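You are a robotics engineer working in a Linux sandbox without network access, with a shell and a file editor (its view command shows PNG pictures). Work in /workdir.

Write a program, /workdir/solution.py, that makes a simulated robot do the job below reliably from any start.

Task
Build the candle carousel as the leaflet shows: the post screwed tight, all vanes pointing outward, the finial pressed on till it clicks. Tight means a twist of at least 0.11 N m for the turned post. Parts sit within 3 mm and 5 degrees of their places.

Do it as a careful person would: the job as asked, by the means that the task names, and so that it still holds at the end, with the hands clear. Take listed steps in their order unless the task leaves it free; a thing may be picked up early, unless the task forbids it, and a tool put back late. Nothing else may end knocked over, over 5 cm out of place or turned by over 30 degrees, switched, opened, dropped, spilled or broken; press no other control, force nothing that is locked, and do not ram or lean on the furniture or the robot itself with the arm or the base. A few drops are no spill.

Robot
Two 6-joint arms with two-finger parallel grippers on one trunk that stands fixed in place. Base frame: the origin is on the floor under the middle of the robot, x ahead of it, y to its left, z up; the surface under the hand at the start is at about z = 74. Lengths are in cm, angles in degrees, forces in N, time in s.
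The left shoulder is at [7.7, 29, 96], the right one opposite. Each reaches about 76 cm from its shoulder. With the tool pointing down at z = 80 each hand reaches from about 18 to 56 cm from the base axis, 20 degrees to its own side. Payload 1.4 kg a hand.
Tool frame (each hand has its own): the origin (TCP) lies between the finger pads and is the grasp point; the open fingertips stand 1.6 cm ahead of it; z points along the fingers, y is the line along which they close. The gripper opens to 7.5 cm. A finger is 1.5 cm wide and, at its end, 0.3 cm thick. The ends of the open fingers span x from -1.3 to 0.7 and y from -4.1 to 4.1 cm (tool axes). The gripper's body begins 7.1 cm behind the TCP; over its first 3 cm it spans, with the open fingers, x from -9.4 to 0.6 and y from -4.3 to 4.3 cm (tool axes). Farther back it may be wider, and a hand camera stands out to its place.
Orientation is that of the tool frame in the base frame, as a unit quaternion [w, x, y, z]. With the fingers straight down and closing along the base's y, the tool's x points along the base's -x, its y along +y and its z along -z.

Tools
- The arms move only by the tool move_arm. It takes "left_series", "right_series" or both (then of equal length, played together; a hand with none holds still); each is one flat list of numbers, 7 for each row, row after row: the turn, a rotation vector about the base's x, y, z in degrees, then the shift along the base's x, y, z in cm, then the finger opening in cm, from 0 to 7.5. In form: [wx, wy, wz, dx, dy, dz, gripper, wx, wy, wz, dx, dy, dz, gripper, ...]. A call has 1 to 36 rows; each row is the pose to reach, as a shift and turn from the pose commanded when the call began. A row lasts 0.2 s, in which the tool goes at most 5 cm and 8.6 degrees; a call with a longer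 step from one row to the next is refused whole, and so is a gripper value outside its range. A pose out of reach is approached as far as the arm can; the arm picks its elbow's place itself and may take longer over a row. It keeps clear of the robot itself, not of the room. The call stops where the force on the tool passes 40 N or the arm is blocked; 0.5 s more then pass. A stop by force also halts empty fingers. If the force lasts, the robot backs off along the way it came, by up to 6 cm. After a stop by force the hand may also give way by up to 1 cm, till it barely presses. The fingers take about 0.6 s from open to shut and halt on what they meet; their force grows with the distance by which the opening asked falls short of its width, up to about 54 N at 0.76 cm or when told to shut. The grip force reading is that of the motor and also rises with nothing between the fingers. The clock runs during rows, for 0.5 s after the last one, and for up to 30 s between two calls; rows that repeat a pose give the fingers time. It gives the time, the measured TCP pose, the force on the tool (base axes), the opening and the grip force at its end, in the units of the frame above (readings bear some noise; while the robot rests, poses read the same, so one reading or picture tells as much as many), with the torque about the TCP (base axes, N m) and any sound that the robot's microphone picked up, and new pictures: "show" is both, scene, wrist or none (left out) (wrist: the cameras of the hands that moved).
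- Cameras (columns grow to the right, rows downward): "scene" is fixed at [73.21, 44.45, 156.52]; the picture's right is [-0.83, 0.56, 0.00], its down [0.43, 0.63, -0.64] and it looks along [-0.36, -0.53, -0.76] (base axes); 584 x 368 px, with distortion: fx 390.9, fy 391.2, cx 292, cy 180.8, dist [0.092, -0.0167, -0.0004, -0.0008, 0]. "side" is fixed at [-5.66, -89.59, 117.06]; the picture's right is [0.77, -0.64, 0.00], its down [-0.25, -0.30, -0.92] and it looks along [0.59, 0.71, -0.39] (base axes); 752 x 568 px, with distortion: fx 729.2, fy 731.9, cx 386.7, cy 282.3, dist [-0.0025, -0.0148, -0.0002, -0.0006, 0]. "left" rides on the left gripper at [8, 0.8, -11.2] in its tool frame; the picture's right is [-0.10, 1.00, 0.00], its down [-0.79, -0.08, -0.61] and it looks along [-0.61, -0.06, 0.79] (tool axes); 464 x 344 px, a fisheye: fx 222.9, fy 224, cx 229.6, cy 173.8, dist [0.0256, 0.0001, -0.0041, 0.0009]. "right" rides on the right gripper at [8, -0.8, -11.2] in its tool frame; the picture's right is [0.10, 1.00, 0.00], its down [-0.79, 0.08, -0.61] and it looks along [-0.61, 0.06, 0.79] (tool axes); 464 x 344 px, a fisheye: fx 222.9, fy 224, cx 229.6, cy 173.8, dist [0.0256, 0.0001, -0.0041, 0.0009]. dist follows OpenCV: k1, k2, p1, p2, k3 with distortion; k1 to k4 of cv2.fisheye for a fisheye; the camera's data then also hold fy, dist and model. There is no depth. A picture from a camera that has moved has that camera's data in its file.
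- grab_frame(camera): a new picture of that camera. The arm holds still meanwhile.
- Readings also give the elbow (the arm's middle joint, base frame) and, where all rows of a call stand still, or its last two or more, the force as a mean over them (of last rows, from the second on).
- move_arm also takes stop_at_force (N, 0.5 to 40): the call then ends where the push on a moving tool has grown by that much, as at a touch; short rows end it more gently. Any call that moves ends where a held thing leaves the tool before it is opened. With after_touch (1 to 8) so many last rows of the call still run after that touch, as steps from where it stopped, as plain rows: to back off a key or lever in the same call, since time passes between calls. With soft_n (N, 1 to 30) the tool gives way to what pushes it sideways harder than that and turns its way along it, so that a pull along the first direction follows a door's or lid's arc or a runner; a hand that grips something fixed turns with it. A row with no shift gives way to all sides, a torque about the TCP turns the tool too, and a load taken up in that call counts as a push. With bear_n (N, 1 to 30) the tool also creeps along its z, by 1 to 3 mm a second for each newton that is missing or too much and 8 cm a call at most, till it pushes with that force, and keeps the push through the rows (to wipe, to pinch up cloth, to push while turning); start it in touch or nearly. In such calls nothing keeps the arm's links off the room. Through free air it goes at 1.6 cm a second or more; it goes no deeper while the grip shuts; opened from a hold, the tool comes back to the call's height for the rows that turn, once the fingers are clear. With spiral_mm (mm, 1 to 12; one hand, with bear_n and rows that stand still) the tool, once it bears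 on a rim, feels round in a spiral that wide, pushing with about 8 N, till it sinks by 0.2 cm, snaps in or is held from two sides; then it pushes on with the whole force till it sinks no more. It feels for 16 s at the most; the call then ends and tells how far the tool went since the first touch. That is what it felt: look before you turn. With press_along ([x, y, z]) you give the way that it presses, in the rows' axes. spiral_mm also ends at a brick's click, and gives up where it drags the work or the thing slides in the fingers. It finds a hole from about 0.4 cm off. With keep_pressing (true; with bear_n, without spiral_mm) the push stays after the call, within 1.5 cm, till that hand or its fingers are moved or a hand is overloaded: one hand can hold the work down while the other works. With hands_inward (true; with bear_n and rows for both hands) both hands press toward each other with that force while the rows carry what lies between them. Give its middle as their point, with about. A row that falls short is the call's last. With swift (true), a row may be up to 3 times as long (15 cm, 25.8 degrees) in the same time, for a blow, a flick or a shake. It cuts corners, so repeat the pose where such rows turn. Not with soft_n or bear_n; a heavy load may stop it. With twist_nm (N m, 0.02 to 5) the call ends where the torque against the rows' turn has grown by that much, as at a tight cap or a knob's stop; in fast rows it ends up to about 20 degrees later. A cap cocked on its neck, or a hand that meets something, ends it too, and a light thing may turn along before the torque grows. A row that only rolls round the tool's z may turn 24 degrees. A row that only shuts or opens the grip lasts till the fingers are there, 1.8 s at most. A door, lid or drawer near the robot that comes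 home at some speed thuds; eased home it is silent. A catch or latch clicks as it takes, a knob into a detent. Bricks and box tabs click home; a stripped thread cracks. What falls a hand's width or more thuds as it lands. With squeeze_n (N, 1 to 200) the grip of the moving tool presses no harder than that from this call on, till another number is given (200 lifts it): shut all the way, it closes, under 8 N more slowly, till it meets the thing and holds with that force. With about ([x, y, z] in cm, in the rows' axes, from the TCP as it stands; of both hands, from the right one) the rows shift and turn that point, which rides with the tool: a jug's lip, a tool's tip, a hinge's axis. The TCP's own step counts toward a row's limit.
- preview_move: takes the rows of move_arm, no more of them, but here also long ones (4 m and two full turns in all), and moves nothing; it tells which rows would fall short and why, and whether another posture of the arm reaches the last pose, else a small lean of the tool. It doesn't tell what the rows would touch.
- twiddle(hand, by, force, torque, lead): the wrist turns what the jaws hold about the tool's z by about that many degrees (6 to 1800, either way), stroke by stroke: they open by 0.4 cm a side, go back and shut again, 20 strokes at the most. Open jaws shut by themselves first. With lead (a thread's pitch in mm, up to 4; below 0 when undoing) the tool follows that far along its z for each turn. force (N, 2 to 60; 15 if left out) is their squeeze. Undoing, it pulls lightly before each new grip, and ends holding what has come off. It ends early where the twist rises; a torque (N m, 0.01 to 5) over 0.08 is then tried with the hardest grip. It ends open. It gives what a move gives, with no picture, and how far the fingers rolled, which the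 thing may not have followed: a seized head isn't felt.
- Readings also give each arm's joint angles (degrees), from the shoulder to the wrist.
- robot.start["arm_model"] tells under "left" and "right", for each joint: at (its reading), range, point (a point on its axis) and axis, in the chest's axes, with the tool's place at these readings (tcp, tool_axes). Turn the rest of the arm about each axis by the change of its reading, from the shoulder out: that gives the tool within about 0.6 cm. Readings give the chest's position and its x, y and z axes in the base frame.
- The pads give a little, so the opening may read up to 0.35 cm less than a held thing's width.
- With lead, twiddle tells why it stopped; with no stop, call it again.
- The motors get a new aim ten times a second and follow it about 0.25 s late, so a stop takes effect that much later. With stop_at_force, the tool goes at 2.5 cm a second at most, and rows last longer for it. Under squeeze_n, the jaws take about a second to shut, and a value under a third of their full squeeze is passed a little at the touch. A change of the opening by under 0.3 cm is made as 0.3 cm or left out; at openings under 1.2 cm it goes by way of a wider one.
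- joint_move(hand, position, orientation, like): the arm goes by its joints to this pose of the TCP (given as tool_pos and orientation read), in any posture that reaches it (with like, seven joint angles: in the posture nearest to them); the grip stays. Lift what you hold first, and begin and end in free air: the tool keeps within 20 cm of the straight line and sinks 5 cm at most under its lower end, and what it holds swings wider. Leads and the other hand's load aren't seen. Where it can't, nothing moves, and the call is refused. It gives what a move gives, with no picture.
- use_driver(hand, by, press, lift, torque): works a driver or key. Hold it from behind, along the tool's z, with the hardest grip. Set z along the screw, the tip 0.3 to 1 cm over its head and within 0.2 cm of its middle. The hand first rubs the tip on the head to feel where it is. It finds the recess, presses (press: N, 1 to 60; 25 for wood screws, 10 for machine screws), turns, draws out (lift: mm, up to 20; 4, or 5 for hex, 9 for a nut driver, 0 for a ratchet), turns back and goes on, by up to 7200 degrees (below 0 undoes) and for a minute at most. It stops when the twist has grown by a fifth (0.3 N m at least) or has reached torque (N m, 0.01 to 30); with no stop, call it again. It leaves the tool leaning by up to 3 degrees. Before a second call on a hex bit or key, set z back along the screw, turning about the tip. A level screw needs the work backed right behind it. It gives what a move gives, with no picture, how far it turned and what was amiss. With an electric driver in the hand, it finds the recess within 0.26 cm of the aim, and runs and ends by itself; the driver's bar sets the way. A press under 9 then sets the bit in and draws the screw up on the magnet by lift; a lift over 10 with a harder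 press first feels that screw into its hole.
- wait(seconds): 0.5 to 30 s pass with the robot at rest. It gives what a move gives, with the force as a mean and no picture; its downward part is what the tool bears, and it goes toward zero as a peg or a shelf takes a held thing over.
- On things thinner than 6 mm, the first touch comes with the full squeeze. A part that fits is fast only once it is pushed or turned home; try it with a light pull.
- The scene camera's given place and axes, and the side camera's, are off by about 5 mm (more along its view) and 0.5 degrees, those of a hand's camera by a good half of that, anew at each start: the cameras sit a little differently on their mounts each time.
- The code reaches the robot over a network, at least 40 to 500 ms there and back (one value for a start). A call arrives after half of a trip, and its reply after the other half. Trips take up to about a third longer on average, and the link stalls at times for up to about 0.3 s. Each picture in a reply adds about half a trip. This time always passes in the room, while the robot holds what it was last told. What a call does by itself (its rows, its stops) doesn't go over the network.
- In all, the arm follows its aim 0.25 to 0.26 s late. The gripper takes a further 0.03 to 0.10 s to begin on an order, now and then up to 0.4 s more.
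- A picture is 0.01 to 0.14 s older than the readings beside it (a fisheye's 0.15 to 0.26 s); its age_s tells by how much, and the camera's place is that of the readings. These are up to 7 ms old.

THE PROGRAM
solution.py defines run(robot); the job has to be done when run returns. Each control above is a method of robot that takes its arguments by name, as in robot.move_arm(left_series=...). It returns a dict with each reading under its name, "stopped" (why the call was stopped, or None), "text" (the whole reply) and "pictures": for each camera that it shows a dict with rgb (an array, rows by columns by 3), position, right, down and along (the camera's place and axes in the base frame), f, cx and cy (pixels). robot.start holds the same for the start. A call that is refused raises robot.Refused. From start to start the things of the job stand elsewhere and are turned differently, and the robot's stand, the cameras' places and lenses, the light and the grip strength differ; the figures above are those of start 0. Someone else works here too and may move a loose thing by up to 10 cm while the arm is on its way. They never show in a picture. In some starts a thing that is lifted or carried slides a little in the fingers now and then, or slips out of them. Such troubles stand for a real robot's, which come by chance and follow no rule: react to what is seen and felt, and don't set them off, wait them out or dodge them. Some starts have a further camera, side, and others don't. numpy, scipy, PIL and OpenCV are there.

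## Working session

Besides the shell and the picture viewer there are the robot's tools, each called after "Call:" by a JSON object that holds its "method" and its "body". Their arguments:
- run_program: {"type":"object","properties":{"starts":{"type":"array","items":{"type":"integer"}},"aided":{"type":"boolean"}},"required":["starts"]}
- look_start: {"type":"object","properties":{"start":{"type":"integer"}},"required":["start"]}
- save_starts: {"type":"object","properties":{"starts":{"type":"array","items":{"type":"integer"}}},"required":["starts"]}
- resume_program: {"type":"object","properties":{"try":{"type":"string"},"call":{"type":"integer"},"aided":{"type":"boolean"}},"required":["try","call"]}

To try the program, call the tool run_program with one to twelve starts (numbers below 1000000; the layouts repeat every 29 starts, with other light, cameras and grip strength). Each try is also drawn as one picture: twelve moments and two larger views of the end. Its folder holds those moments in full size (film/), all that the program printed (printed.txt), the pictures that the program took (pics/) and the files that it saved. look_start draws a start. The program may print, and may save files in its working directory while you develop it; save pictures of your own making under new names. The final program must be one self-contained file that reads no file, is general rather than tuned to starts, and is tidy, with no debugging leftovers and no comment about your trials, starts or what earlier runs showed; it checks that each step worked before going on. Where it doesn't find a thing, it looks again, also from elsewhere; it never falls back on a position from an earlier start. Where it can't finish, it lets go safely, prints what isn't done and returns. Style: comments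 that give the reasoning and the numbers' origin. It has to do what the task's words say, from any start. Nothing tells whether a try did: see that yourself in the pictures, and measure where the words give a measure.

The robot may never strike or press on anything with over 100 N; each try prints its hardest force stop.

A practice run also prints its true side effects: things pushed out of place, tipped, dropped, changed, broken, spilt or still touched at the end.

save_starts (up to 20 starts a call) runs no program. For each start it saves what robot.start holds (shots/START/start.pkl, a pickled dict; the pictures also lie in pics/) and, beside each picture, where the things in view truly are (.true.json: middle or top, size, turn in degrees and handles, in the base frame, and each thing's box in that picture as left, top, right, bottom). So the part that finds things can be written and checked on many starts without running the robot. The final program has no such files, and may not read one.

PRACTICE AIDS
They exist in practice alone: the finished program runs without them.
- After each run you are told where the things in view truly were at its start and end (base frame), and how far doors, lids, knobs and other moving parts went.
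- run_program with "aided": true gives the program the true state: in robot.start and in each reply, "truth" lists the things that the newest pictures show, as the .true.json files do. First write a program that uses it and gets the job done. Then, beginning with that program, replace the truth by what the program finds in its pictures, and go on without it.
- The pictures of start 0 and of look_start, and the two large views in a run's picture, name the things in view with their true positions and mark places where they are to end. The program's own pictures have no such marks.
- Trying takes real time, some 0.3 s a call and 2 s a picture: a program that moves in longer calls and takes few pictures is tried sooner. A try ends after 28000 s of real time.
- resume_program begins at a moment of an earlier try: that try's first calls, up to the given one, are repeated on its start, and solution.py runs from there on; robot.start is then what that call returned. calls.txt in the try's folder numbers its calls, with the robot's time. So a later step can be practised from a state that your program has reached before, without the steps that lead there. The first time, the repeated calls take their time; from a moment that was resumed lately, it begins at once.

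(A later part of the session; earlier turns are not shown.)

```bash
cd /workdir; cat src/85_fit.py src/87_turn.py src/90_job.py
```

```text
# ---------------------------------------------------------------------------------------------
# Fitting: one hand brings a part over its seat while both cameras watch the gap.
# ---------------------------------------------------------------------------------------------

# How far over its seat each part first meets its hole or pin.
ENTRY = {"post": STUD_TOP - BASE_TOP, "socket": DISH, "taper": CUP_TOP - CUP_FLOOR, "hub": POST_TIP - POST_SHOULDER,
         "vane": PEG, "finial": HUB_PIN - HUB_BOSS}
THREAD = 0.38   # how far over the base the post stands when its thread begins
SLANT = {"socket": 10, "taper": 7}      # degrees at which these pegs still go in by a centimetre
DRAG = 0.45     # cm that a slanted peg is drawn past its hole's middle, as the soft arm trails
HOVER = 1.3     # cm over that at which it arrives, more than the arm can be off


def tip_of(part):
    """The point of a part that meets its seat first."""
    return -PEG * UP * (part.kind == "vane")


class Fitter(Hands):
    def watch(self, arm, point, tools):
        """Put the other hand's camera where it best sees round a point and the held part, clear of this
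        arm at these tool poses. A hand's own camera can't tell how far along its view the part sits."""
        other, part = self.other(arm), arm.held
        points = np.vstack([point + circle(0.9, 0.1, 8), point + circle(0.9, 0.6, 8, 0.5),
                            moved(part.pose, spread(part.shape.halo, 10))])
        swept = [arm.solids(joints, 4.5) for joints in arm.solve(tools) if np.isfinite(joints).all()]
        scene = Solids.join([t.solids() for t in self.things()] + [arm.solids(margin=0)])
        # The part can slide and swing between the pads, which shows best in a look along their closing line.
        known = 0.2 * tells_of(points - (arm.pose @ arm.camera)[:3, 3]) + 4 * np.outer(arm.pose[:3, 1], arm.pose[:3, 1])
        other.fix = np.eye(4)
        if not self.viewpoint(other, points, known, (12, 30), scene, swept):
            raise Failed(f"the {other.name} camera found no place to watch from")
        trace("watch", (other.pose @ other.camera)[:3, 3] - point)

    def doubts_down(self, thing):
        """The doubts about a thing, all that it is fitted to, and a hub's vanes. The base seldom stirs."""
        return {t: t.doubt / (4 if t.kind == "base" else 1) for t in thing.line() + self.wheel() * (thing.kind == "hub")}

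    def measure(self, part, host, seat, doubt=GAUGED):
        """Look with both cameras; returns where the part's tip is from its place in the seat."""
        self.expect(self.arms, {part: doubt, **self.doubts_down(host)}, (6, 4, 3, 2, 2))
        off = moved(inverse(host.pose @ seat) @ part.pose, tip_of(part)[None])[0] - tip_of(part)
        trace("off", off, numbers(inverse(host.pose @ seat) @ part.pose)[:3], "grip", numbers(part.in_hand @ inverse(part.anchor)))
        shot(self, part, 3 if part.kind != "hub" else 5, moved(part.pose, tip_of(part)[None])[0])
        return off

    @staticmethod
    def over(part, host, seat, height, lean=np.zeros(3), along=0.0):
        """The tool's pose with the part so high over its seat, leaning one way (a level vector, in
        degrees) and shifted that way by so much."""
        place = host.pose @ seat
        foot, tilt = shift(*place[:3, 3]), motion(np.r_[np.cross(UP, lean), 0, 0, 0])
        return shift(*(height * UP + along * unit(lean))) @ foot @ tilt @ inverse(foot) @ place @ inverse(part.in_hand)

    def line_up(self, arm, host, seat, tool, within):
        """Bring the held part's tip to within so many cm of where tool() would have it."""
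        part = arm.held
        self.glide(arm, tool(), 0.3)
        for attempt in range(4):
            tip = moved(part.in_hand, tip_of(part)[None])
            trace("trim", self.trim(arm, tool(), tip[0], (1, 1, 1.5, 0.7 * within, 0.7 * within, 0.15), 3))
            self.measure(part, host, seat)
            off = moved(part.pose, tip_of(part)[None])[0] - moved(tool(), moved(part.in_hand, tip_of(part)[None]))[0]
            if norm(off[:2]) < within + 0.025 * attempt and abs(off[2]) < 0.25:
                return

    def lean_for(self, arm, host, seat):
        """The way in which the arm can best slant the held part over its hole; none if it can't."""
        part, leans = arm.held, circle(SLANT.get(arm.held.kind, 0), 0, 12)
        joints = arm.solve(np.array([self.over(part, host, seat, ENTRY[part.kind] - 0.3, lean, DRAG) for lean in leans]))
        ease = np.minimum(spare_range(joints) / 8, 1.5)
        if (ease > 0).any():
            ease[ease > 0] *= self.room(arm, joints[ease > 0], self.obstacles(but=[part])).clip(0, 1.5)
        return leans[np.argmax(ease)] * (ease.max() > 0.02)

    def enter(self, arm, host, seat):
        """Start the held part in its seat, look whether it went in, and else try again.

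        The hand lands up to 0.1 cm off, more than a round peg has to spare in its hole. So the peg
        comes down slanted and a little short, which traps its low edge in the hole; drawn on under a
        light push, it is led home by the rim. The other parts have room enough to go straight in."""
        part, entry = arm.held, ENTRY[arm.held.kind]
        tool, lean = partial(self.over, part, host, seat), self.lean_for(arm, host, seat)
        self.reach(arm, tool(entry + HOVER))
        self.watch(arm, moved(host.pose @ seat, tip_of(part)[None] + entry * UP)[0],
                   np.array([tool(0), tool(0) @ shift(z=-BACK_OFF), tool(entry, lean, DRAG)]))
        for _ in range(4 if lean.any() else 7):
            # Up here the part's outline stands clear of the seat's, so this is where the grip is gauged.
            self.measure(part, host, seat, part.doubt)
            part.anchor = part.in_hand
            if lean.any():
                self.line_up(arm, host, seat, partial(tool, entry + 0.5, lean, -0.35), 0.16)
                for pose in (tool(entry - 0.1, lean, -0.35), tool(entry - 0.3, lean, DRAG), tool(entry - 0.5)):
                    self.glide(arm, pose, 0.15, learn=False, push=2)
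            else:
                self.line_up(arm, host, seat, partial(tool, entry + 0.35), 0.06)
                self.glide(arm, tool(entry - 0.5), 0.15, learn=False)
            off = self.measure(part, host, seat)
            trace("dip", part.kind, lean.any(), off[2] < entry - 0.2 and norm(off[:2]) < 0.3)
            if off[2] < entry - 0.2 and norm(off[:2]) < 0.3:
                return
            self.glide(arm, tool(entry + HOVER), 0.3)
        raise Failed(f"the {part.kind} did not find its hole")

    def sink(self, arm, host, seat, push):
        """Lower the entered part into its seat and push on it."""
        part = arm.held
        if not arm.strain.any():
            self.glide(arm, host.pose @ seat @ inverse(part.in_hand), 0.15, learn=False)
        deepest = min((inverse(host.pose @ seat) @ part.pose)[2, 3], 0)
        with suppress(Stopped):     # the aim for a hard push may be out of reach; the look afterwards tells
            reply = self.glide(arm, host.pose @ seat @ shift(z=deepest) @ inverse(part.in_hand), 0.05, learn=False, push=push)
            trace("sink", push, numbers(inverse(host.pose @ seat) @ part.pose), reply[arm.name + "_ft_force"], said(reply))

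    def leave(self, arm, host, seat):
        """Let go of the part in its seat, and see that it stays there."""
        part = arm.held
        self.glide(arm, arm.pose, learn=False)      # or the hand would plunge as it opens
        self.let_go(arm, GRASPS[part.kind].opening[arm.grasp])
        if part.kind == "hub":
            seat = frame((inverse(host.pose) @ part.pose)[:3, 0], UP, seat[:3, 3])
        part.host = host
        part.seat = part.anchor = seat = seat @ DROOP if part.kind == "vane" else seat
        carry_along(self.parts)
        self.expect(self.arms, {**self.doubts_down(host), part: part.doubt * (1, 1, 1, 1, 1, 4)}, (14, 9, 6, 4, 2))
        off = inverse(seat) @ part.seat
        trace("left", numbers(off)); shot(self, part, 3 if part.kind not in ("hub", "vane") else 5)
        if part.kind == "hub":
            part.anchor = None
        if norm(off[:3, 3]) > 0.3:
            part.host = part.seat = part.anchor = None
            raise Failed(f"the {part.kind} doesn't sit in its place")

    # ----- turning things about the carousel's axis -----

    def free_holes(self, host):
        """The holes of the base or hub, in its frame, that hold no socket or vane yet."""
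        holes = BASE_HOLES if host.kind == "base" else HUB_HOLES
        taken = [t.seat[:2, 3] for t in self.parts if t.host is host and t.kind in ("socket", "vane")]
        return holes[cdist(holes[:, :2, 3], taken + [(0, 0)]).min(1) > 1.5]

    def spin(self, hub, steps):
        """Turn the hub by so many steps of 15 degrees, or as far toward that as one stroke goes."""
        axis, way, scene = frame(hub.pose[:3, 0], UP, hub.pose[:3, 3]), np.sign(steps), self.obstacles()
        cost = np.array([self.rate(arm, axis @ ROUND, PIN_GRASPS, slice(None), scene, 1.0) for arm in self.arms])
        worst, count = cost + PIN_GRASPS.cost, 0
        while count < abs(steps) and np.isfinite(np.maximum(worst, np.roll(cost, -way * (count + 1), 1))).any():
            count += 1
            worst = np.maximum(worst, np.roll(cost, -way * count, 1))
        if not count:
            raise Failed("no hand can spin the hub")
        a, k, g = np.unravel_index(np.argmin(worst), worst.shape)
        arm, hold = self.arms[a], ROUND[k] @ PIN_GRASPS.poses[g]
        trace("spin", arm.name, steps, count, g)

        def tool(degrees=0.0):
            return frame(axis[:3, 0], UP, hub.pose[:3, 3]) @ turn(Z, degrees) @ hold

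        self.reach(arm, tool() @ shift(z=-BACK_OFF), PIN_GRASPS.opening[g])
        self.expect([arm], self.doubts_down(hub))
        self.close_on(arm, tool(), PIN_GRASPS.squeeze)
        self.follow(arm, arm.solve(tool(way * np.arange(5, 15 * count + 1, 5.0))), learn=False)
        hub.seat = hub.seat @ turn(Z, 15 * way * count)
        carry_along(self.parts)
        self.let_go(arm, arm.gap + 1.2)
        self.expect([arm], self.doubts_down(hub), (12, 7, 4, 2))

    def spin_for(self, arm, grasp):
        """Spin the hub, if need be, so that this arm can fill a hole in this grasp, and more after it."""
        hub, steps = self.the("hub"), np.arange(-12, 12)
        for _ in range(3):
            seats = hub.pose @ turn(Z, 15 * steps)[:, None] @ self.free_holes(hub)
            cost = self.rate(arm, seats, GRASPS["vane"], [grasp], self.obstacles(but=self.wheel()), PEG + HOVER)[..., 0]
            if cost[steps == 0].min() <= cost.min() + 0.45:
                return
            self.spin(hub, steps[np.argmin(cost.min(1) + 0.02 * np.abs(steps) - 0.15 * (cost < cost.min() + 0.4).sum(1))])

    def screw(self, post):
        """Screw the post down in strokes, pushing on it so that the base keeps still on the mat.

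        The wrist's reading of the twist is its own friction while the thread runs. Once it has risen
        by twice the task's 0.11 N m, the post is tight; soon after that the pads or the base slip,
        which saves the thread."""
        base, hold, yaws = post.host, GRASPS["post"].poses[0], np.arange(360, -361, -6.0)

        def tools(degrees):
            return shift(*post.pose[:3, 3]) @ turn(Z, degrees) @ hold

        strokes = []
        for arm in self.arms:
            joints = arm.solve(tools(yaws))
            free = spare_range(joints) > 0
            free[free] = self.room(arm, joints[free], self.obstacles(but=[post]), 4.6) > 1
            runs = ndimage.label(free)[0]
            strokes.append(yaws[free & (runs == np.argmax(np.bincount(runs, free)))][:45])
        arm, stroke = max(zip(self.arms, strokes), key=lambda pair: len(pair[1]))
        if len(stroke) < 8:
            raise Failed("no hand can turn the post")
        trace("screw", arm.name, stroke[0], stroke[-1])
        self.reach(arm, tools(stroke[0]) @ shift(z=-1.5), 4.6)
        idle, risen = 0.2, 0
        for _ in range(int(9 * 360 / (stroke[0] - stroke[-1])) + 1):    # the thread takes some 4 turns
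            self.expect([arm], {post: np.array([0.5, 0.5, 1e-3, 0.03, 0.03, 0.1]), base: STANDING / 2})
            self.glide(arm, tools(stroke[0]))
            self.trim(arm, tools(stroke[0]), within=(2, 2, 3, 0.15, 0.15, 0.2), tries=1)
            self.shut(arm, 30)
            if abs(arm.gap - GRASPS["post"].width[0]) > 0.4:
                raise Lost(post)
            for part in np.array_split(stroke[1:], (len(stroke) + 6) // 8):
                try:
                    twist = self.follow(arm, arm.solve(tools(part)), learn=False, push=8, twist_nm=0.7)[arm.name + "_moment"][2]
                except Stopped as stop:
                    trace("screw stop", stop)
                    if "twist" not in str(stop) and "torque" not in str(stop):
                        raise
                    twist, risen = 0.7, 3
                idle = min(idle, max(twist, 0.08))
                risen += (twist > idle + 0.13) + 2 * (twist > idle + 0.22)
                trace("  turn", part[-1], twist, round(post.seat[2, 3], 2))
                if risen > 2:
                    self.glide(arm, arm.pose, learn=False)
                    return self.let_go(arm, 4.6)
            self.glide(arm, arm.pose, learn=False)
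            self.set_grip(arm, 4.6)
            self.follow(arm, arm.solve(tools(stroke[::-1])))
        raise Failed("the post doesn't get tight")

    def press(self, finial):
        """Press the finial home from above, where the wrist bears no moment. Push fits take up to 25 N."""
        grasps, upright = GRASPS["finial"], np.arange(5)
        poses = frame(finial.pose[:3, 0], UP, finial.pose[:3, 3]) @ ROUND
        cost = np.array([self.rate(arm, poses, grasps, upright, self.obstacles(but=[finial]), 1.0) for arm in self.arms])
        cost += 3 * grasps.cost[upright] + self.random.uniform(0, finial.tries, cost.shape)
        if not np.isfinite(cost.min()):
            raise Failed("no hand can press on the finial")
        a, k, g = np.unravel_index(np.argmin(cost), cost.shape)
        arm, hold = self.arms[a], shift(*-finial.pose[:3, 3]) @ poses[k] @ grasps.poses[g]
        self.reach(arm, shift(*finial.pose[:3, 3]) @ hold @ shift(z=-BACK_OFF), grasps.opening[g])
        self.expect([arm], self.doubts_down(finial))
        self.close_on(arm, shift(*finial.pose[:3, 3]) @ hold, grasps.squeeze)
        tool = arm.pose
        for push in (14, 21, 28, 35):
            if not self.clicked and not arm.adrift:
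                with suppress(Stopped):
                    reply = self.glide(arm, shift(z=-0.2) @ tool, 0.05, learn=False, push=push)
                    trace("press", push, reply[arm.name + "_ft_force"], numbers(inverse(tool) @ arm.pose), said(reply))
        self.glide(arm, arm.pose, learn=False)
        self.let_go(arm, grasps.opening[g])
        if not self.clicked:
            raise Failed("the finial did not click")


# ---------------------------------------------------------------------------------------------
# The job, in the leaflet's order.
# ---------------------------------------------------------------------------------------------

ORDER = ("post", "socket", "taper", "hub", "vane", "finial")


class Job(Fitter):
    base_set = post_tight = holes_known = checked = False
    unsure = False      # whether what is built has to be looked over before going on
    current = None      # the part in work
    blocked = None      # a part that no hand could get at

    def choose_site(self):
        """Between the racks, where both hands reach and one can stand upright over the post."""
        points = moved(self.bench.pose, box(np.arange(7, 22, 0.5), np.arange(-12, 12, 0.5), (0,)))
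        points = points[self.bench.solids().clearance(spheres(points + UP)[:, None], 15) > 10.3]
        near, far = np.sort(cdist(points[:, :2], [(6, 30), (6, -30)])).T
        overhang = np.maximum(10.5 - moved(inverse(self.bench.pose), points)[:, 0], 0)
        cost = np.maximum(near - 42, 0) + 0.15 * np.abs(far - 44) + 0.3 * overhang + np.maximum(33 - points[:, 0], 0)
        self.site = points[np.argmin(cost)]

    def seats_at_site(self, kind):
        """The poses in which a part of this kind may come to sit, before the base is there."""
        hub = BASE_TOP + POST_SHOULDER
        seat = {"base": shift(), "post": shift(z=BASE_TOP), "socket": BASE_HOLES @ shift(z=-DISH),
                "taper": BASE_HOLES @ shift(z=CUP_FLOOR - DISH), "hub": shift(z=hub), "vane": shift(z=hub) @ HUB_HOLES,
                "finial": shift(z=hub + HUB_BOSS)}[kind]
        return shift(*self.site) @ (seat[..., None, :, :] @ ROUND).reshape(-1, 4, 4)

    def set_base(self):
        """Clear the site, and bring the base there by its stud."""
        self.current, seats = self.the("base"), self.seats_at_site("base")
        in_the_way = [t for t in self.parts if t.kind != "base" and norm((moved(t.pose, t.shape.marks) - self.site)[:, :2]).min() < 12]
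        if in_the_way and self.current.in_hand is None:
            part = min(in_the_way, key=lambda t: (t.tries, -t.middle[2]))
            return self.move_aside(part, self.seats_at_site(part.kind))
        self.put_down(self.fetch(self.current, seats, LIFT), seats)
        self.base_set = True

    def find_holes(self):
        """The base may have turned along as the post came tight."""
        base = self.the("base")
        points, known = moved(base.pose, circle(BASE_HOLES[0, :2, 3] @ unit([1, 1]), BASE_TOP + 0.1, 12)), np.zeros((12, 3, 3))
        eyes = [arm for arm in self.arms if self.viewpoint(arm, points, known, (16, 26), self.the("post").solids())]
        if not eyes:
            raise Failed("no view of the base's holes")
        self.look(eyes, {base: STANDING})
        turn_to_holes(self.views, base)
        self.expect(eyes, {base: STANDING / 2})
        self.holes_known = True

    def places(self, kind):
        """The free places for a part of this kind, each as a host and a seat in that."""
        if kind == "vane":
            return [(self.the("hub"), seat) for seat in self.free_holes(self.the("hub"))]
        if kind == "socket":
            places = [(self.the("base"), hole @ shift(z=-DISH)) for hole in self.free_holes(self.the("base"))]
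        else:
            host, height = {"post": ("base", BASE_TOP), "taper": ("socket", CUP_FLOOR), "hub": ("post", POST_SHOULDER),
                            "finial": ("hub", HUB_BOSS)}[kind]
            places = [(t, shift(z=height)) for t in self.parts
                      if t.kind == host and not any(p.host is t and p.kind == kind for p in self.parts)]
        return [(host, seat @ turned) for host, seat in places for turned in ROUND]

    def fit(self, part):
        self.current, rise = part, ENTRY[part.kind] + HOVER

        def poses():
            return np.array([host.pose @ seat for host, seat in self.places(part.kind)])

        if part.kind == "vane":
            arm = self.fetch(part, self.the("hub").pose @ ROUND @ HUB_HOLES[0], rise, self.spin_for)
        else:
            arm = self.fetch(part, poses(), rise)
        host, seat = self.places(part.kind)[self.best_of(arm, poses(), rise)]
        self.clicked = False
        self.enter(arm, host, seat)
        if part.kind == "post":
            seat = seat @ shift(z=THREAD)
        for push in (3, 9, 15) if part.kind == "finial" else (3,):
            if not self.clicked:
                self.sink(arm, host, seat, push)
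        self.leave(arm, host, seat)

    def tighten(self, post):
        self.current, post.anchor = post, None
        self.screw(post)
        post.seat = post.anchor = shift(z=BASE_TOP)
        carry_along(self.parts)
        self.post_tight = True

    def hemmed_in(self):
        """The loose parts that would be hard to get at under the vanes."""
        near = [t for t in self.loose() if t.in_hand is None and t.tries < 3 and norm((t.middle - self.site)[:2]) < 32]
        return [t for t in near if self.picks(t, more=[self.wheel_to_come(t)]).min() > self.picks(t).min() + HOP]

    # ----- checking, and getting over mishaps -----

    def built(self):
        return [t for t in self.parts if t.line()[-1].kind == "base"]

    def turns(self):
        """Guesses at the turn of the base and hub: their holes on dark spots, which leaves 4 or 6 ways."""
        guesses = []
        for thing in (t for t in self.built() if t.kind in ("base", "hub")):
            probe = Thing(thing.kind, thing.pose)
            turn_to_holes(self.views, probe)
            name, pose = ("seat", inverse(thing.host.pose) @ probe.pose) if thing.host else ("pose", probe.pose)
            guesses += [[(thing, name, pose @ turn(Z, yaw))] for yaw in range(0, 360, 60 if thing.host else 90)]
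        return guesses

    def find_base(self):
        """The base has been moved; what is fitted to it has gone along."""
        base = self.the("base")
        was = base.pose
        base.pose = shift(z=-TABLE) @ was       # out of the way of the search
        carry_along(self.parts)
        self.parts.remove(base)
        try:
            self.recover(was[:3, 3])
            was = self.the("base").pose
            self.parts.remove(self.the("base"))
        finally:
            base.pose = was
            self.parts.append(base)
            carry_along(self.parts)
        if self.the("post").host:
            self.site = base.pose[:3, 3]
        self.base_set &= norm(base.pose[:3, 3] - self.site) < 2 and base.tilt < 1

    def inspect(self):
        """Look what is built over from all sides. A part that isn't seen in its place counts as loose
        again, if it is found elsewhere."""
        for _ in range(2):
            built, self.views = self.built(), []
            points = np.vstack([moved(t.pose, spread(t.shape.halo, 12 if t.kind == "base" else 3)) for t in built])
            self.sweep(points, np.zeros((len(points), 3, 3)), 3, (18, 30))
            if not self.views:
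                raise Failed("no view of the carousel")
            for _ in range(2):
                shares = self.match(self.views, {t: t.doubt for t in built}, (9, 6, 4, 3, 2), self.turns())
            trace("inspect", [(t.kind, shares[t] and round(shares[t], 2)) for t in built])
            if not below(shares[self.the("base")], 0.45):
                break
            self.find_base()
        gone = [t for t in built if any(below(shares[h], ABSENT) for h in t.line()
                                        if h.kind != "base" and not (h.kind == "post" and self.post_tight))]
        self.parts = [t for t in self.parts if t not in gone]
        with suppress(Failed):
            self.recover(self.the("base").middle)
        for thing in gone:
            if thing.kind in self.missing() and thing.host in self.parts + gone:
                self.parts.append(thing)
        self.unsure = False

    def forget(self, part):
        """A part isn't where it was thought to be."""
        if part.host or part.kind == "base":
            self.unsure = True
        elif part in self.parts:
            self.parts.remove(part)
            self.last_seen = part.middle

    def regroup(self, failure):
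        """Get the hands out of what they were doing, and note what has to be found again."""
        part, lost = self.current, failure.part if isinstance(failure, Lost) else None
        self.current = None
        if part is not None:
            part.tries += 1
        if lost is not None and lost.in_hand is None:
            self.forget(lost)
        self.holes_known &= any(t.kind == "socket" and t.host for t in self.parts)
        self.unsure |= self.base_set and any(norm((a.pose[:3, 3] - self.site)[:2]) < 13 for a in self.arms)
        for arm in self.arms:
            held = arm.held
            if held is not None:
                self.shut(arm, GRASPS[held.kind].squeeze)
                if arm.gap < EMPTY:
                    held.in_hand = held.anchor = arm.held = None
                    if held.kind == "base":
                        held.pose = frame(held.pose[:3, 0], UP, np.r_[held.pose[:2, 3], TABLE])
                    self.forget(held)
                elif held is lost or held.tries % 2 == 0 or not self.base_set or not GRASPS[held.kind].fits[arm.grasp]:
                    arm.grasp_spoilt = held.kind != "base"
            with suppress(Failed):
                if arm.held is not None:
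                    self.glide(arm, shift(z=LIFT) @ arm.pose, 0.3)
                elif arm.grip == 0 or self.obstacles(arm).clearance(carried(arm.pose, hand_spheres(arm.gap))) < 0.8:
                    self.let_go(arm, arm.gap + 1.2 * (arm.grip == 0))
        if isinstance(failure, Blocked):
            self.blocked = failure.part

    def unblock(self, part):
        """If loose parts close by keep the hands from a part, move away the one that does so most."""
        points = spheres(moved(part.pose, part.shape.marks))
        near = sorted((t for t in self.loose() if t is not part and t.solids().clearance(points, 15) < 14),
                      key=lambda t: t.solids().clearance(points, 15) + 3 * t.tries)

        def ways(without):
            return sum(np.isfinite(self.picks(part, slew, without)).sum() for slew in (0, 30, -30)[:1 if part.tilt < 20 else 3])

        if near and ways(near) > ways([]):
            neighbour = max(near[:4], key=lambda t: ways([t]) / (1 + 9 * t.tries))
            self.move_aside(neighbour, self.seats_at_site(neighbour.kind))

    # ----- the whole -----

    def loose(self):
        return [t for kind in ORDER for t in self.parts if t.kind == kind and not t.host]

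    def step(self):
        """Do the next thing that isn't done. Tells whether there was one."""
        self.current, loose = None, self.loose()
        spoilt = [arm for arm in self.arms if arm.held is not None and arm.grasp_spoilt]
        adrift = [arm for arm in self.arms if arm.adrift]
        if adrift:
            self.renew_aim(adrift[0])
        elif self.site is None:
            self.survey()
            self.choose_site()
        elif self.missing():
            self.recover(self.last_seen)
        elif self.unsure and self.the("base").in_hand is None:
            self.inspect()
        elif spoilt:
            self.current = spoilt[0].held
            self.set_down(spoilt[0])
        elif self.blocked:
            part, self.blocked = self.blocked, None
            self.unblock(part)
        elif not self.base_set:
            self.set_base()
        elif self.the("post").host and not self.post_tight:
            self.tighten(self.the("post"))
        elif self.post_tight and not self.holes_known:
            self.find_holes()
        elif loose and loose[0].kind == "vane" and not self.wheel() and (hemmed_in := self.hemmed_in()):
            self.move_aside(hemmed_in[0], self.seats_at_site(hemmed_in[0].kind))
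        elif loose:     # of its kind: one in a hand or on the carousel, else the least troublesome, else the topmost
            self.fit(min((t for t in loose if t.kind == loose[0].kind), key=lambda t: (
                t.in_hand is None, t.tries - 2 * (norm((t.middle - self.site)[:2]) < 10), -t.middle[2])))
        elif not self.clicked:
            self.current = self.the("finial")
            self.press(self.current)
        elif not self.checked:
            self.inspect()
            self.checked = not self.loose()
        else:
            return False
        return True

    def work(self):
        """Go through the steps. Returns None when all is done, else the failure that ended it."""
        failure, failures = None, []
        while len(failures) < 40 and failures[-8:].count(str(failure)) < 7:
            try:
                if failure:
                    self.regroup(failure)
                while self.step():
                    save_step(self)
                return None
            except (Failed, self.robot.Refused, ValueError) as error:
                failure = error
                failures.append(str(error))
                print("Setback:", error)
                trace_failure(self, error)
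        return failure

    def stand_clear(self):
        """Put down whatever is held, and take both hands away."""
        with suppress(Failed):
            self.regroup(None)
        for arm in self.arms:
            if arm.held is not None and arm.held.kind != "base":
                with suppress(Failed):
                    self.set_down(arm)
            if arm.held is not None:
                with suppress(Failed):
                    self.glide(arm, shift(z=TABLE - moved(arm.held.pose, arm.held.shape.points)[:, 2].min()) @ arm.pose)
                with suppress(Failed):
                    self.let_go(arm, arm.gap + 1.5)
        for arm in self.arms * 2:       # twice, as one may be in the other's way
            with suppress(Failed):
                self.rest(arm)


def run(robot):
    job = Job(robot)
    failure = job.work()
    job.stand_clear()
    if failure is None:
        return print("The carousel is built.")
    undone = [t.kind for t in job.loose()] + job.missing()
    undone += ["screwing the post tight"] * (not job.post_tight) + ["the finial's click"] * (not job.clicked)
    print(f"Gave up because {failure}. Not done: {', '.join(undone) or 'the last check'}.")
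```

```bash
cd /workdir; cat src/60_cell.py src/70_survey.py
```

```text
# ---------------------------------------------------------------------------------------------
# The work cell: moving the arms among the things, and taking pictures of them.
# ---------------------------------------------------------------------------------------------

SWEEP = np.array([0.75, 0.7, 0.6, 0.42, 0.3, 0.2])  # cm that the hand sweeps for each joint's degree
REST = np.array([-8.0, -5, 95, 72, 90, 0])          # joints with the hand raised, out to its own side
BERTH = 1.3                                         # cm kept from everything on the way


class Cell:
    def __init__(self, robot):
        self.robot = robot
        self.arms = [Arm(name, robot.start) for name in SIDES]
        self.bench, self.parts = None, []
        self.clutter = Solids.around()      # what was seen but is none of the parts
        self.clicked = False
        self.random = np.random.default_rng(0)
        self.lens = View(robot.start["pictures"]["left"], *self.arms)

    def other(self, arm):
        return self.arms[arm is self.arms[0]]

    def the(self, kind):
        return next(t for t in self.parts if t.kind == kind)

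    def things(self):
        return [self.bench] + self.parts

    def obstacles(self, arm=None, but=()):
        """All that the arm could touch, the other arm included, less the things named."""
        solids = [TRUNK, self.clutter] + [t.solids() for t in self.parts if t not in but and not (arm and arm.held is t)]
        if self.bench is None:      # till the bench is found, keep high and near
            solids.append(Solids.around(box((15, 100), (-90, 90), (70, 85)), box((56, 100), (-90, 90), (70, 104)),
                                        box((0, 100), (50, 90), (70, 160))))
        else:
            solids += [self.bench.furniture()] + [self.bench.solids()] * (self.bench not in but)
        return Solids.join(solids + ([self.other(arm).solids()] if arm else []))

    @staticmethod
    def load(arm):
        return None if arm.held is None else carried(arm.held.in_hand, arm.held.shape.skin)

    @staticmethod
    def room(arm, joints, scene, gap=None, load=None):
        """How far the arm, at each of these joint angles, stays from the scene, the bench top and itself."""
        balls = arm.spheres(joints, gap, load)
        F = arm.frames(joints)
        hand = moved(F[-1], np.array([(8, 0, -11.2), (0, 0, 0), (-4.4, 0, -7)]))
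        upper, fore = moved(inverse(F[1]), hand), moved(inverse(F[2]), hand)
        to_upper = norm(upper - np.clip(upper, 0, [0, 0, UPPER_ARM])).min(-1) - 10
        to_fore = norm(fore - np.clip(fore, [0, 0, FOREARM[2]], FOREARM)).min(-1) - 7
        return np.min([scene.clearance(balls), (balls[..., 2] - balls[..., 3]).min(-1) - TABLE, to_upper, to_fore], 0)

    # ----- moving -----

    def note(self, reply):
        self.clicked |= any(sound in str(reply.get("heard")) for sound in ("snap", "click"))
        for arm in self.arms:
            arm.take(reply)
            if arm.held is not None:
                arm.held.pose = arm.pose @ arm.held.in_hand
        return reply

    def send(self, arm, aims, **options):
        """Play these aims. A row that falls short leaves the aim about where the arm is; a stop does
        so for both arms."""
        aims = arm.rows(aims)
        for at in range(0, len(aims), ROWS):
            reply = self.note(self.robot.move_arm(**arm.series(aims[at:at + ROWS]), **options))
            arm.aim = aims[at:at + ROWS][-1]
            if reply["stopped"] or "out of reach" in reply["text"]:
                trace("STOP", arm.aim, arm.read, said(reply))
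                for each in self.arms if reply["stopped"] else [arm]:
                    each.lose_aim()
                raise Stopped(f"the {arm.name} arm was stopped: {reply['stopped'] or 'out of reach'}")
        return reply

    def renew_aim(self, arm):
        """Rows count from the commanded pose; a joint move in free air makes that known again."""
        with suppress(Failed):
            self.rest(arm)
        aim = np.clip(arm.read, *PLAN_RANGE)
        T = links(arm.side, aim)[-1]
        x, y, z, w = Rotation.from_matrix(T[:3, :3]).as_quat()
        self.note(self.robot.joint_move(hand=arm.name, position=T[:3, 3].tolist(), orientation=[w, x, y, z],
                                        like=np.insert(aim, 2, 0).tolist()))
        arm.aim, arm.adrift = aim, False

    def follow(self, arm, path, learn=True, push=0.0, **options):
        """Go through these true joint angles, one for each row, pushing down with so many newtons."""
        if not np.isfinite(path).all():
            raise Failed(f"the {arm.name} arm can't reach that far")
        before = arm.joints
        aims, way, run = arm.aims_for(path)
        strain = arm.strain_for(path, -push * UP)
        ramp = np.minimum(np.arange(1, len(path) + 1) / min(len(path), 5), 1)[:, None]
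        aims += ramp * strain + (1 - ramp) * arm.strain
        arm.strain = strain[-1]
        reply = self.send(arm, np.vstack([aims, aims[-1]]), **options)
        # The gears' play is taken up in the way that a joint last truly moved.
        arm.play = np.where(run > 0.8, way, np.clip(arm.play + (arm.joints - before) / 0.12, -1, 1))
        miss = path[-1] - arm.joints
        if learn and not push:      # friction differs from start to start, so the leads are kept up to date
            miss = np.clip(miss, -0.6, 0.6) * (run > 0.8)
            arm.lead += miss * np.where(WAYS == way, 0.25, 0.1)
            arm.lead = WAYS * np.clip(WAYS * arm.lead, 0, 2.2 * FRICTION)
        self.note(reply)
        return reply

    def glide(self, arm, T, step=0.5, **options):
        """Take the tool straight to the pose T."""
        way = numbers(inverse(arm.pose) @ T)
        path = arm.solve(between(arm.pose, T, max(2, int(np.ceil(max(norm(way[3:]), norm(way[:3]) / 5) / step)))))
        if spare_range(path).min() < -5:
            raise Failed(f"the {arm.name} arm can't reach that far")
        return self.follow(arm, path, **options)

    def trim(self, arm, T, point=np.zeros(3), within=(0.6, 0.6, 1.0, 0.06, 0.06, 0.1), tries=4):
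        """Bring a point of the tool to where it is at the tool pose T, within the given turns and
        shifts (base axes). A joint that moves lands about 0.14 degrees off, so each try uses those
        few joints that promise the least error."""
        for attempt in range(tries + 1):
            now = moved(arm.pose, point[None])[0]
            error = np.r_[numbers(T @ inverse(arm.pose))[:3], moved(T, point[None])[0] - now] / within
            if np.abs(error).max() < 1 or attempt == tries:
                return np.abs(error).max()
            points, axes = joint_axes(arm.side, arm.joints)
            J = np.c_[axes, np.radians(np.cross(axes, now - points))].T / np.array(within)[:, None]
            choices = []
            for used in np.stack(grid(*[(False, True)] * 6), -1)[1:]:
                step = np.zeros(6)
                step[used] = np.linalg.lstsq(J[:, used], error, rcond=None)[0]
                stuck = np.maximum(0.25 - np.abs(step), 0)      # a short step may not break away at all
                choices.append((norm(error - J @ step) ** 2 + (used * (0.14 ** 2 + stuck ** 2) * (J * J).sum(0)).sum(), step))
            step = min(choices, key=lambda choice: choice[0])[1]
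            self.follow(arm, arm.joints + np.outer([0.1, 0.55, 1], step), learn=False)

    def route(self, arm, goal, scene, berth):
        """Joint angles, row by row, on a free way to the goal; None if there is none."""
        start, load = arm.joints, self.load(arm)
        ends = np.array([start, goal])
        end_room = self.room(arm, ends, scene, load=load) - 0.1

        def leg(a, b):
            q = a + np.linspace(0, 1, int(np.abs(b - a) @ SWEEP / 1.5) + 2)[:, None] * (b - a)
            room = self.room(arm, q, scene, load=load)
            need = np.minimum((end_room + 0.12 * np.abs(q[:, None] - ends) @ SWEEP).min(1), berth)
            return (q, room) if (room >= need).all() else None

        def free(q):
            q = np.clip(q[spare_range(q) > -15], *PLAN_RANGE)
            return q[self.room(arm, q, scene, load=load) > berth] if len(q) else q

        def way_out(q):
            """Small steps from a tight place toward more room and height."""
            steps = [q]
            for _ in range(14):
                near = np.clip(self.random.normal(steps[-1], 0.45 / SWEEP, (70, 6)), *PLAN_RANGE)
                room = self.room(arm, near, scene, load=load)
                steps.append(near[np.argmax(room + 0.1 * arm.frames(near)[-1][:, 2, 3])])
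                if room.max() > 2.5:
                    break
            return steps[1:]

        T = arm.frames(ends)[-1]
        vias = [arm.solve(shift(z=z) @ T @ shift(z=-back)) for z, back in ((4, 0), (9, 0), (15, 0), (0, 5), (6, 7))]
        vias = np.vstack(vias + [ends - [0, lift, 0, 0, 0, 0] for lift in (10, 22, 35)] + [arm.trail])
        nodes, legs = ends, {}
        for stage in range(4):      # straight, then by the likely places, then by more and more drawn ones
            if stage == 1:
                nodes = np.vstack([nodes, free(np.vstack([vias, REST]))])
            elif stage:
                outs = way_out(start) + way_out(goal)
                drawn = self.random.normal(self.random.choice(np.vstack([vias, ends, ends]), 70 * stage - 80), 12 * berth)
                nodes = np.vstack([nodes, outs, free(drawn)])
            tight = 1 / (np.maximum(self.room(arm, nodes, scene, load=load), 0) + 0.3)  # long legs from there seldom work
            cost = cdist(nodes * SWEEP, nodes * SWEEP) * (0.3 + np.maximum.outer(tight, tight)) + 2
            for _ in range(40):
                for pair in (pair for pair, found in legs.items() if found is None):
                    cost[pair] = 0
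                came_from, chain = dijkstra(cost, indices=0, return_predecessors=True)[1], [1]
                while chain[0] > 0:
                    chain.insert(0, came_from[chain[0]])
                if chain[0] < 0:
                    break
                for pair in zip(chain, chain[1:]):
                    if pair not in legs:
                        legs[pair] = leg(*nodes[list(pair)])
                    if legs[pair] is None:
                        break
                else:
                    return self.paced(*(np.concatenate([legs[p][k] for p in zip(chain, chain[1:])]) for k in (0, 1)), load)
        return None

    @staticmethod
    def paced(q, room, load):
        """Rows along a way: the lagging joints cut corners, so they are short where room is scarce."""
        gone = np.r_[0, np.cumsum(np.abs(np.diff(q, axis=0)) @ SWEEP + 1e-9)]
        stride = np.minimum(0.8 + 2.0 * np.maximum(ndimage.minimum_filter1d(room, 7), 0), 7 if load is None else 5)
        stride = np.minimum(stride, np.minimum(2 + gone, 0.8 + 0.6 * (gone[-1] - gone)))
        rows = np.r_[0, np.cumsum(np.diff(gone) / stride[1:])]
        at = np.linspace(0, rows[-1], int(rows[-1]) + 2)[1:]
        return np.stack([np.interp(at, rows, angles) for angles in q.T], -1)

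    def travel(self, arm, goal, but=()):
        """Go to these joint angles by a free way. Tells whether there was one."""
        scene = self.obstacles(arm, but)
        for berth in (BERTH, BERTH / 3):
            path = self.route(arm, goal, scene, berth)
            if path is not None:
                break
        else:
            return False
        arm.trail = path[::-2][:8]
        self.follow(arm, path)
        if np.abs(arm.joints - goal) @ SWEEP > 6:
            arm.adrift = True
            raise Failed(f"the {arm.name} arm fell short of its goal")
        return True

    def rest(self, arm):
        if np.abs(arm.joints - REST) @ SWEEP > 5 and not self.travel(arm, REST):
            raise Failed(f"the {arm.name} arm has no free way back")

    # ----- looking -----

    def snap(self, arm):
        picture = self.robot.grab_frame(camera=arm.name)["pictures"][arm.name]
        return View(picture, arm, self.other(arm))

    def in_sight(self, cameras, points):
        """What each camera pose tells of each point, if that lies where the hand leaves the picture free."""
        P = moved(inverse(cameras), points)
        uv = self.lens.project(P)
        across, down = np.moveaxis((uv - self.lens.centre) / self.lens.focal, -1, 0)
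        free = self.lens.framed(P, uv, 30) & ((down < -0.15) | (np.abs(across) > 0.62 + 0.7 * down))
        return tells_of(points - cameras[:, None, :3, 3]) * free[..., None, None]

    def viewpoint(self, arm, points, known, distance, unhidden=None, shun=()):
        """Move the arm's camera to where it adds most to what is known of the points.

        known holds an information matrix for each point and is brought up to date. With unhidden,
        solids, a point counts only where these leave it in sight; such looks are hard to come by,
        so the picture's sides are tried too, and the best are refined. shun is kept clear of."""
        draw, scene = self.random.uniform, Solids.join([self.obstacles(arm), *shun])
        floor = known + 0.02 * np.eye(3)

        def sees(cameras):
            if unhidden is None:
                return np.ones((len(cameras), len(points)))
            return np.reshape([~unhidden.hide(points, eye) for eye in cameras[:, :3, 3]], (-1, len(points)))

        def drawn(count, across, down):
            eyes = (shift(*points[self.random.integers(len(points), size=700)].T) @ turn(Z, draw(0, 360, 700))
                    @ turn(Y, draw(5, 82, 700)) @ shift(z=draw(*distance, 700)) @ turn(X, 180))
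            chance = sees(eyes).mean(1) ** 2 + 1e-9
            eyes = eyes[self.random.choice(len(eyes), count, p=chance / chance.sum())] @ turn(Z, draw(0, 360, count))
            return arm.solve(eyes @ turn(Y, draw(*across, count)) @ turn(X, draw(*down, count)) @ inverse(arm.camera))

        def ranked(joints, most):
            joints = joints[spare_range(joints) > 0][:most]
            if len(joints):
                joints = joints[self.room(arm, joints, scene, load=self.load(arm)) > 2.2]
            cameras = arm.frames(joints)[-1] @ arm.camera
            tells = self.in_sight(cameras, points) * sees(cameras)[..., None, None]
            gain = (np.linalg.slogdet(floor + tells)[1] - np.linalg.slogdet(floor)[1]).sum(1)
            worth = (gain * (1 - 0.0012 * np.abs(joints - arm.joints) @ SWEEP)
                     * (norm(cameras[:, :3, 3] - points.mean(0)) > distance[0]))
            return [(worth[k], joints[k], tells[k]) for k in np.argsort(-worth)[:8] if worth[k] > 0]

        if unhidden is None:
            best = ranked(drawn(4000, (-22, 22), (-32, -12)), 400)
        else:
            best = []
            for _ in range(3):
                best = best or ranked(drawn(16000, (-56, 56), (-34, 16)), 1500)
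            for spread_by in (7, 4) if best else ():
                near = np.repeat([joints for _, joints, _ in best], 200 // len(best), 0)
                best = sorted(best + ranked(self.random.normal(near, spread_by), 200), key=lambda b: -b[0])[:8]
        for _, joints, tells in best:
            if self.travel(arm, joints):
                known += tells
                return True
        return False


# ---------------------------------------------------------------------------------------------
# The survey: find the bench, calibrate the arms on it, then find the parts.
# ---------------------------------------------------------------------------------------------

def find_bench(views):
    """The bench's pose to a cm or two, from its racks against the mat, in uncalibrated pictures."""
    xs, ys = np.arange(5, 80, 0.5), np.arange(-80, 80, 0.5)
    px, py = np.meshgrid(np.arange(-3, 26, 0.5), np.arange(-48, 48, 0.5), indexing="ij")
    outside = np.min([np.maximum(np.abs(px - T[0, 3]) - half_x, np.abs(py - T[1, 3]) - half_y)
                      for T, half_x, half_y, _ in RACKS], 0)
    wood, mat = (outside < 0) | (px < -1), ((outside > 1) & (outside < 4)) | ((px > 1.5) & (px < 4))
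    pattern = (wood / wood.sum() - mat / mat.sum()).astype(np.float32)
    total = 0
    for view in views:
        rgb, seen = view.colours(box(xs, ys, (TABLE + 1,)))
        plan = (seen * np.where(is_mat(rgb), -1, 1)).reshape(len(xs), len(ys)).astype(np.float32)
        total = total + cv2.dilate(cv2.matchTemplate(plan, pattern, cv2.TM_CCORR), np.ones((5, 5)))
    i, j = np.unravel_index(np.argmax(cv2.GaussianBlur(total, (0, 0), 2)), total.shape)
    return shift(xs[i] - px[0, 0], ys[j] - py[0, 0], TABLE)


def find_leaflet(views, bench):
    """The leaflet's pose on the bench: the straight foot of a wide patch where no picture shows mat."""
    low, step = np.array([15, -75]), 0.5
    xs, ys = np.arange(low[0], 75, step), np.arange(low[1], 75, step)
    looks = [view.colours(moved(bench.pose, box(xs, ys, (0,)))) for view in views]
    mat = np.minimum(sum(seen & is_mat(rgb) for rgb, seen in looks) / 2, 1).reshape(len(xs), len(ys))
    along, ends = np.linspace(-19, 19, 13), np.array([-1, 1])
    inside = np.vstack([box((0.5, 2), along, (0,)), box((1, 2.5, 4), (LEAFLET_HALF_WIDTH - 0.8) * ends, (0,))])
    outside = np.vstack([box((-0.5, -2), along, (0,)), box((1, 2.5, 4), (LEAFLET_HALF_WIDTH + 0.8) * ends, (0,))])
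    best = (-np.inf, None)
    for yaw in range(-25, 26):
        poses = shift(*grid(np.arange(32, 52, step), np.arange(-40, 40, step))) @ turn(Z, yaw)
        cells = np.rint((moved(poses, np.vstack([inside, outside]))[..., :2] - low) / step).astype(int)
        score = mat[cells[..., 0], cells[..., 1]] @ np.repeat([-1, 1], len(inside))
        best = max(best, (score.max(), poses[np.argmax(score)]), key=lambda pair: pair[0])
    return best[1]


def swing_onto(view, bench):
    """Turn an uncalibrated camera, by up to 8 degrees each way, till the racks' outline has mat outside it."""
    P, uv, normal, outer = view.outline(bench, bench.solids())
    if outer.sum() < 20:
        return
    P, normal = P[outer], normal[outer]
    # The bench's front edge is the one outline that has its mat on the inside.
    sign = np.where(moved(inverse(bench.pose) @ view.pose, P)[:, 0] < 1, -1, 1)
    across = 4 * unit(view.slopes(P, normal)) * (sign * norm(P) / view.focal[0])[:, None]
    mat = cv2.GaussianBlur(is_mat(view.image.astype(np.float32)).astype(np.float32), (0, 0), 2)
    turns = np.stack(grid(np.arange(-7, 7.1), np.arange(-7, 7.1), np.arange(-8, 8.1, 2), 0, 0, 0), -1)
    sides = []
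    for side in (P + across, P - across):
        uv = view.project(moved(motion(-turns), side[::2])).astype(np.float32)
        sides.append(cv2.remap(mat, uv[..., 0], uv[..., 1], cv2.INTER_NEAREST, borderMode=cv2.BORDER_REPLICATE))
    view.slip = turns[np.argmax((sides[0] - sides[1]).mean(1) - 0.001 * (turns ** 2).sum(1))]
    view.place()


class Survey(Cell):
    last_seen = None    # where to begin the search for a part that is missing

    def calibrate(self, reaches, camera_doubt=CAMERA_DOUBT):
        doubts = {self.bench: np.array([1e-3, 1e-3, 0.5, 3, 3, 1e-3])}
        doubts.update({t: t.doubt for t in self.parts})
        adjust(self.views, doubts, self.things(), reaches, beliefs=self.beliefs, camera_doubt=camera_doubt)

    def sweep(self, points, known, count, distance):
        for _ in range(count):
            for arm in self.arms:
                arm.fix = np.eye(4)
                if arm.held is None and self.viewpoint(arm, points, known, distance):
                    self.views.append(self.snap(arm))

    def lock_on(self):
        """Find the bench and calibrate both arms on its racks."""
        for arm in self.arms:
            self.rest(arm)
        self.views = []
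        points = box(np.arange(30, 56, 6), np.arange(-54, 55, 6), (TABLE,))
        known = np.zeros((len(points), 3, 3))
        for _ in range(3):
            self.bench = None
            self.sweep(points, known, 4, (24, 32))
            self.beliefs = {arm: seat_from_fingers([v for v in self.views if v.arm is arm]) for arm in self.arms}
            for view in self.views:
                view.arm.errors, view.slip = self.beliefs[view.arm][0].copy(), np.zeros(6)
                view.place()
            self.bench = Bench("bench", find_bench(self.views))
            for view in self.views:
                swing_onto(view, self.bench)
            for turn_doubt, reach in ((3, 8), (1.5, 6), (0.8, 5), (0.4, 4)):
                self.calibrate([reach] * 2, CAMERA_DOUBT * turn_doubt / CAMERA_DOUBT[0])
            for view in self.views:     # one that locked on wrongly starts afresh from the common fit
                view.slip = np.zeros(6)
            self.calibrate([8, 5, 3, 2])
            shares = [support([v for v in self.views if v.arm is arm], self.bench, self.bench.solids())[0] for arm in self.arms]
            if min(shares) > 0.45:
                self.bench.leaflet = find_leaflet(self.views, self.bench)
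                return
        self.bench = None
        raise Failed("the bench with its racks was not found")

    def bench_points(self, spacing, z=1.0):
        """Points over the bench that an arm can reach."""
        points = moved(self.bench.pose, box(np.arange(0, 58, spacing), np.arange(-63, 64, spacing), (z,)))
        near = cdist(points[:, :2], [(6, 30), (6, -30)]).min(1) < 76
        return points[near & (self.bench.furniture().clearance(spheres(points)[:, None]) > 0)]

    def missing(self):
        return [kind for kind, count in COUNTS.items() if sum(t.kind == kind for t in self.parts) < count]

    def search(self, centre=None, radius=14):
        """Look for the missing parts round a place, or all over the bench."""
        low, high = self.bench.pose[:2, 3] + (-9, -BENCH_HALF_WIDTH), self.bench.pose[:2, 3] + (55, BENCH_HALF_WIDTH)
        points = self.bench_points(6 if centre is None else 3)
        if centre is not None:
            low, high = np.maximum(low, centre[:2] - radius - 6), np.minimum(high, centre[:2] + radius + 6)
            points = points[np.argsort(norm(points[:, :2] - centre[:2]))[:int(radius ** 2 / 3)]]
        # Till they are found, the whole layer that they may fill is kept clear of.
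        height = 8.5 if "taper" in self.missing() else 5.5
        if "base" in self.missing():
            height = max([height] + [t.middle[2] + t.shape.size - t.line()[-1].pose[2, 3] for t in self.parts if t.host])
        self.clutter = Solids.around(box(*zip(low, high), (TABLE, TABLE + height)))
        known, first = np.zeros((len(points), 3, 3)), not self.parts
        if first:
            known = self.in_sight(np.array([view.pose for view in self.views]), points).sum(0)
        else:
            self.views = []
        try:
            self.sweep(points, known, (7 if centre is None else 4), np.add((12, 22), max(height, 4 + 4 * (centre is None))))
        finally:
            self.clutter = Solids.around()
        return self.make_out(low, high, first)

    def make_out(self, low, high, first):
        """Find parts in the views. Those that show clearly serve as marks to place the cameras better
        for the rest. Returns places that are worth a closer look."""
        hints = []
        for least in (0.58, 0.54, 0.48):
            if first:
                self.calibrate([8, 5, 3, 2])
            for view in self.views * (not first):
                adjust([view], {}, self.things(), [5, 3, 2], self.things())
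            if not self.missing():
                break
            found, hints = find_parts(self.views, self.bench, [t for t in self.parts if t.in_hand is None], low, high, least)
            for thing, seat in product(found, self.bench.pose @ TAPER_RACK_SEATS):
                if thing.kind == "taper" and thing.tilt < 6 and norm(thing.middle - seat[:3, 3] - thing.shape.middle) < 0.6:
                    thing.pose = thing.anchor = seat    # the rack tells its place better than the pictures do
            self.parts += found
            trace("found", len(found), [(t.kind, np.round(t.middle, 1), round(t.tilt)) for t in found[:3]], "missing", self.missing(), np.round(hints[:3]).tolist())
        return hints

    def recover(self, centre=None):
        """Find whatever is missing: near where it was, then anywhere, then where something seemed to be."""
        places = [] if centre is None else [centre]
        for _ in range(6):
            if not self.missing():
                return
            if places:
                centre = places.pop(0)
                places = [place for place in places if norm(place - centre) > 8]
                self.search(centre)
            else:
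                places = self.search()[:4]
        if self.missing():
            raise Failed("not found: " + ", ".join(self.missing()))

    def survey(self):
        self.parts = []
        self.lock_on()
        hints = self.search()
        self.last_seen = hints[0] if hints else None
```

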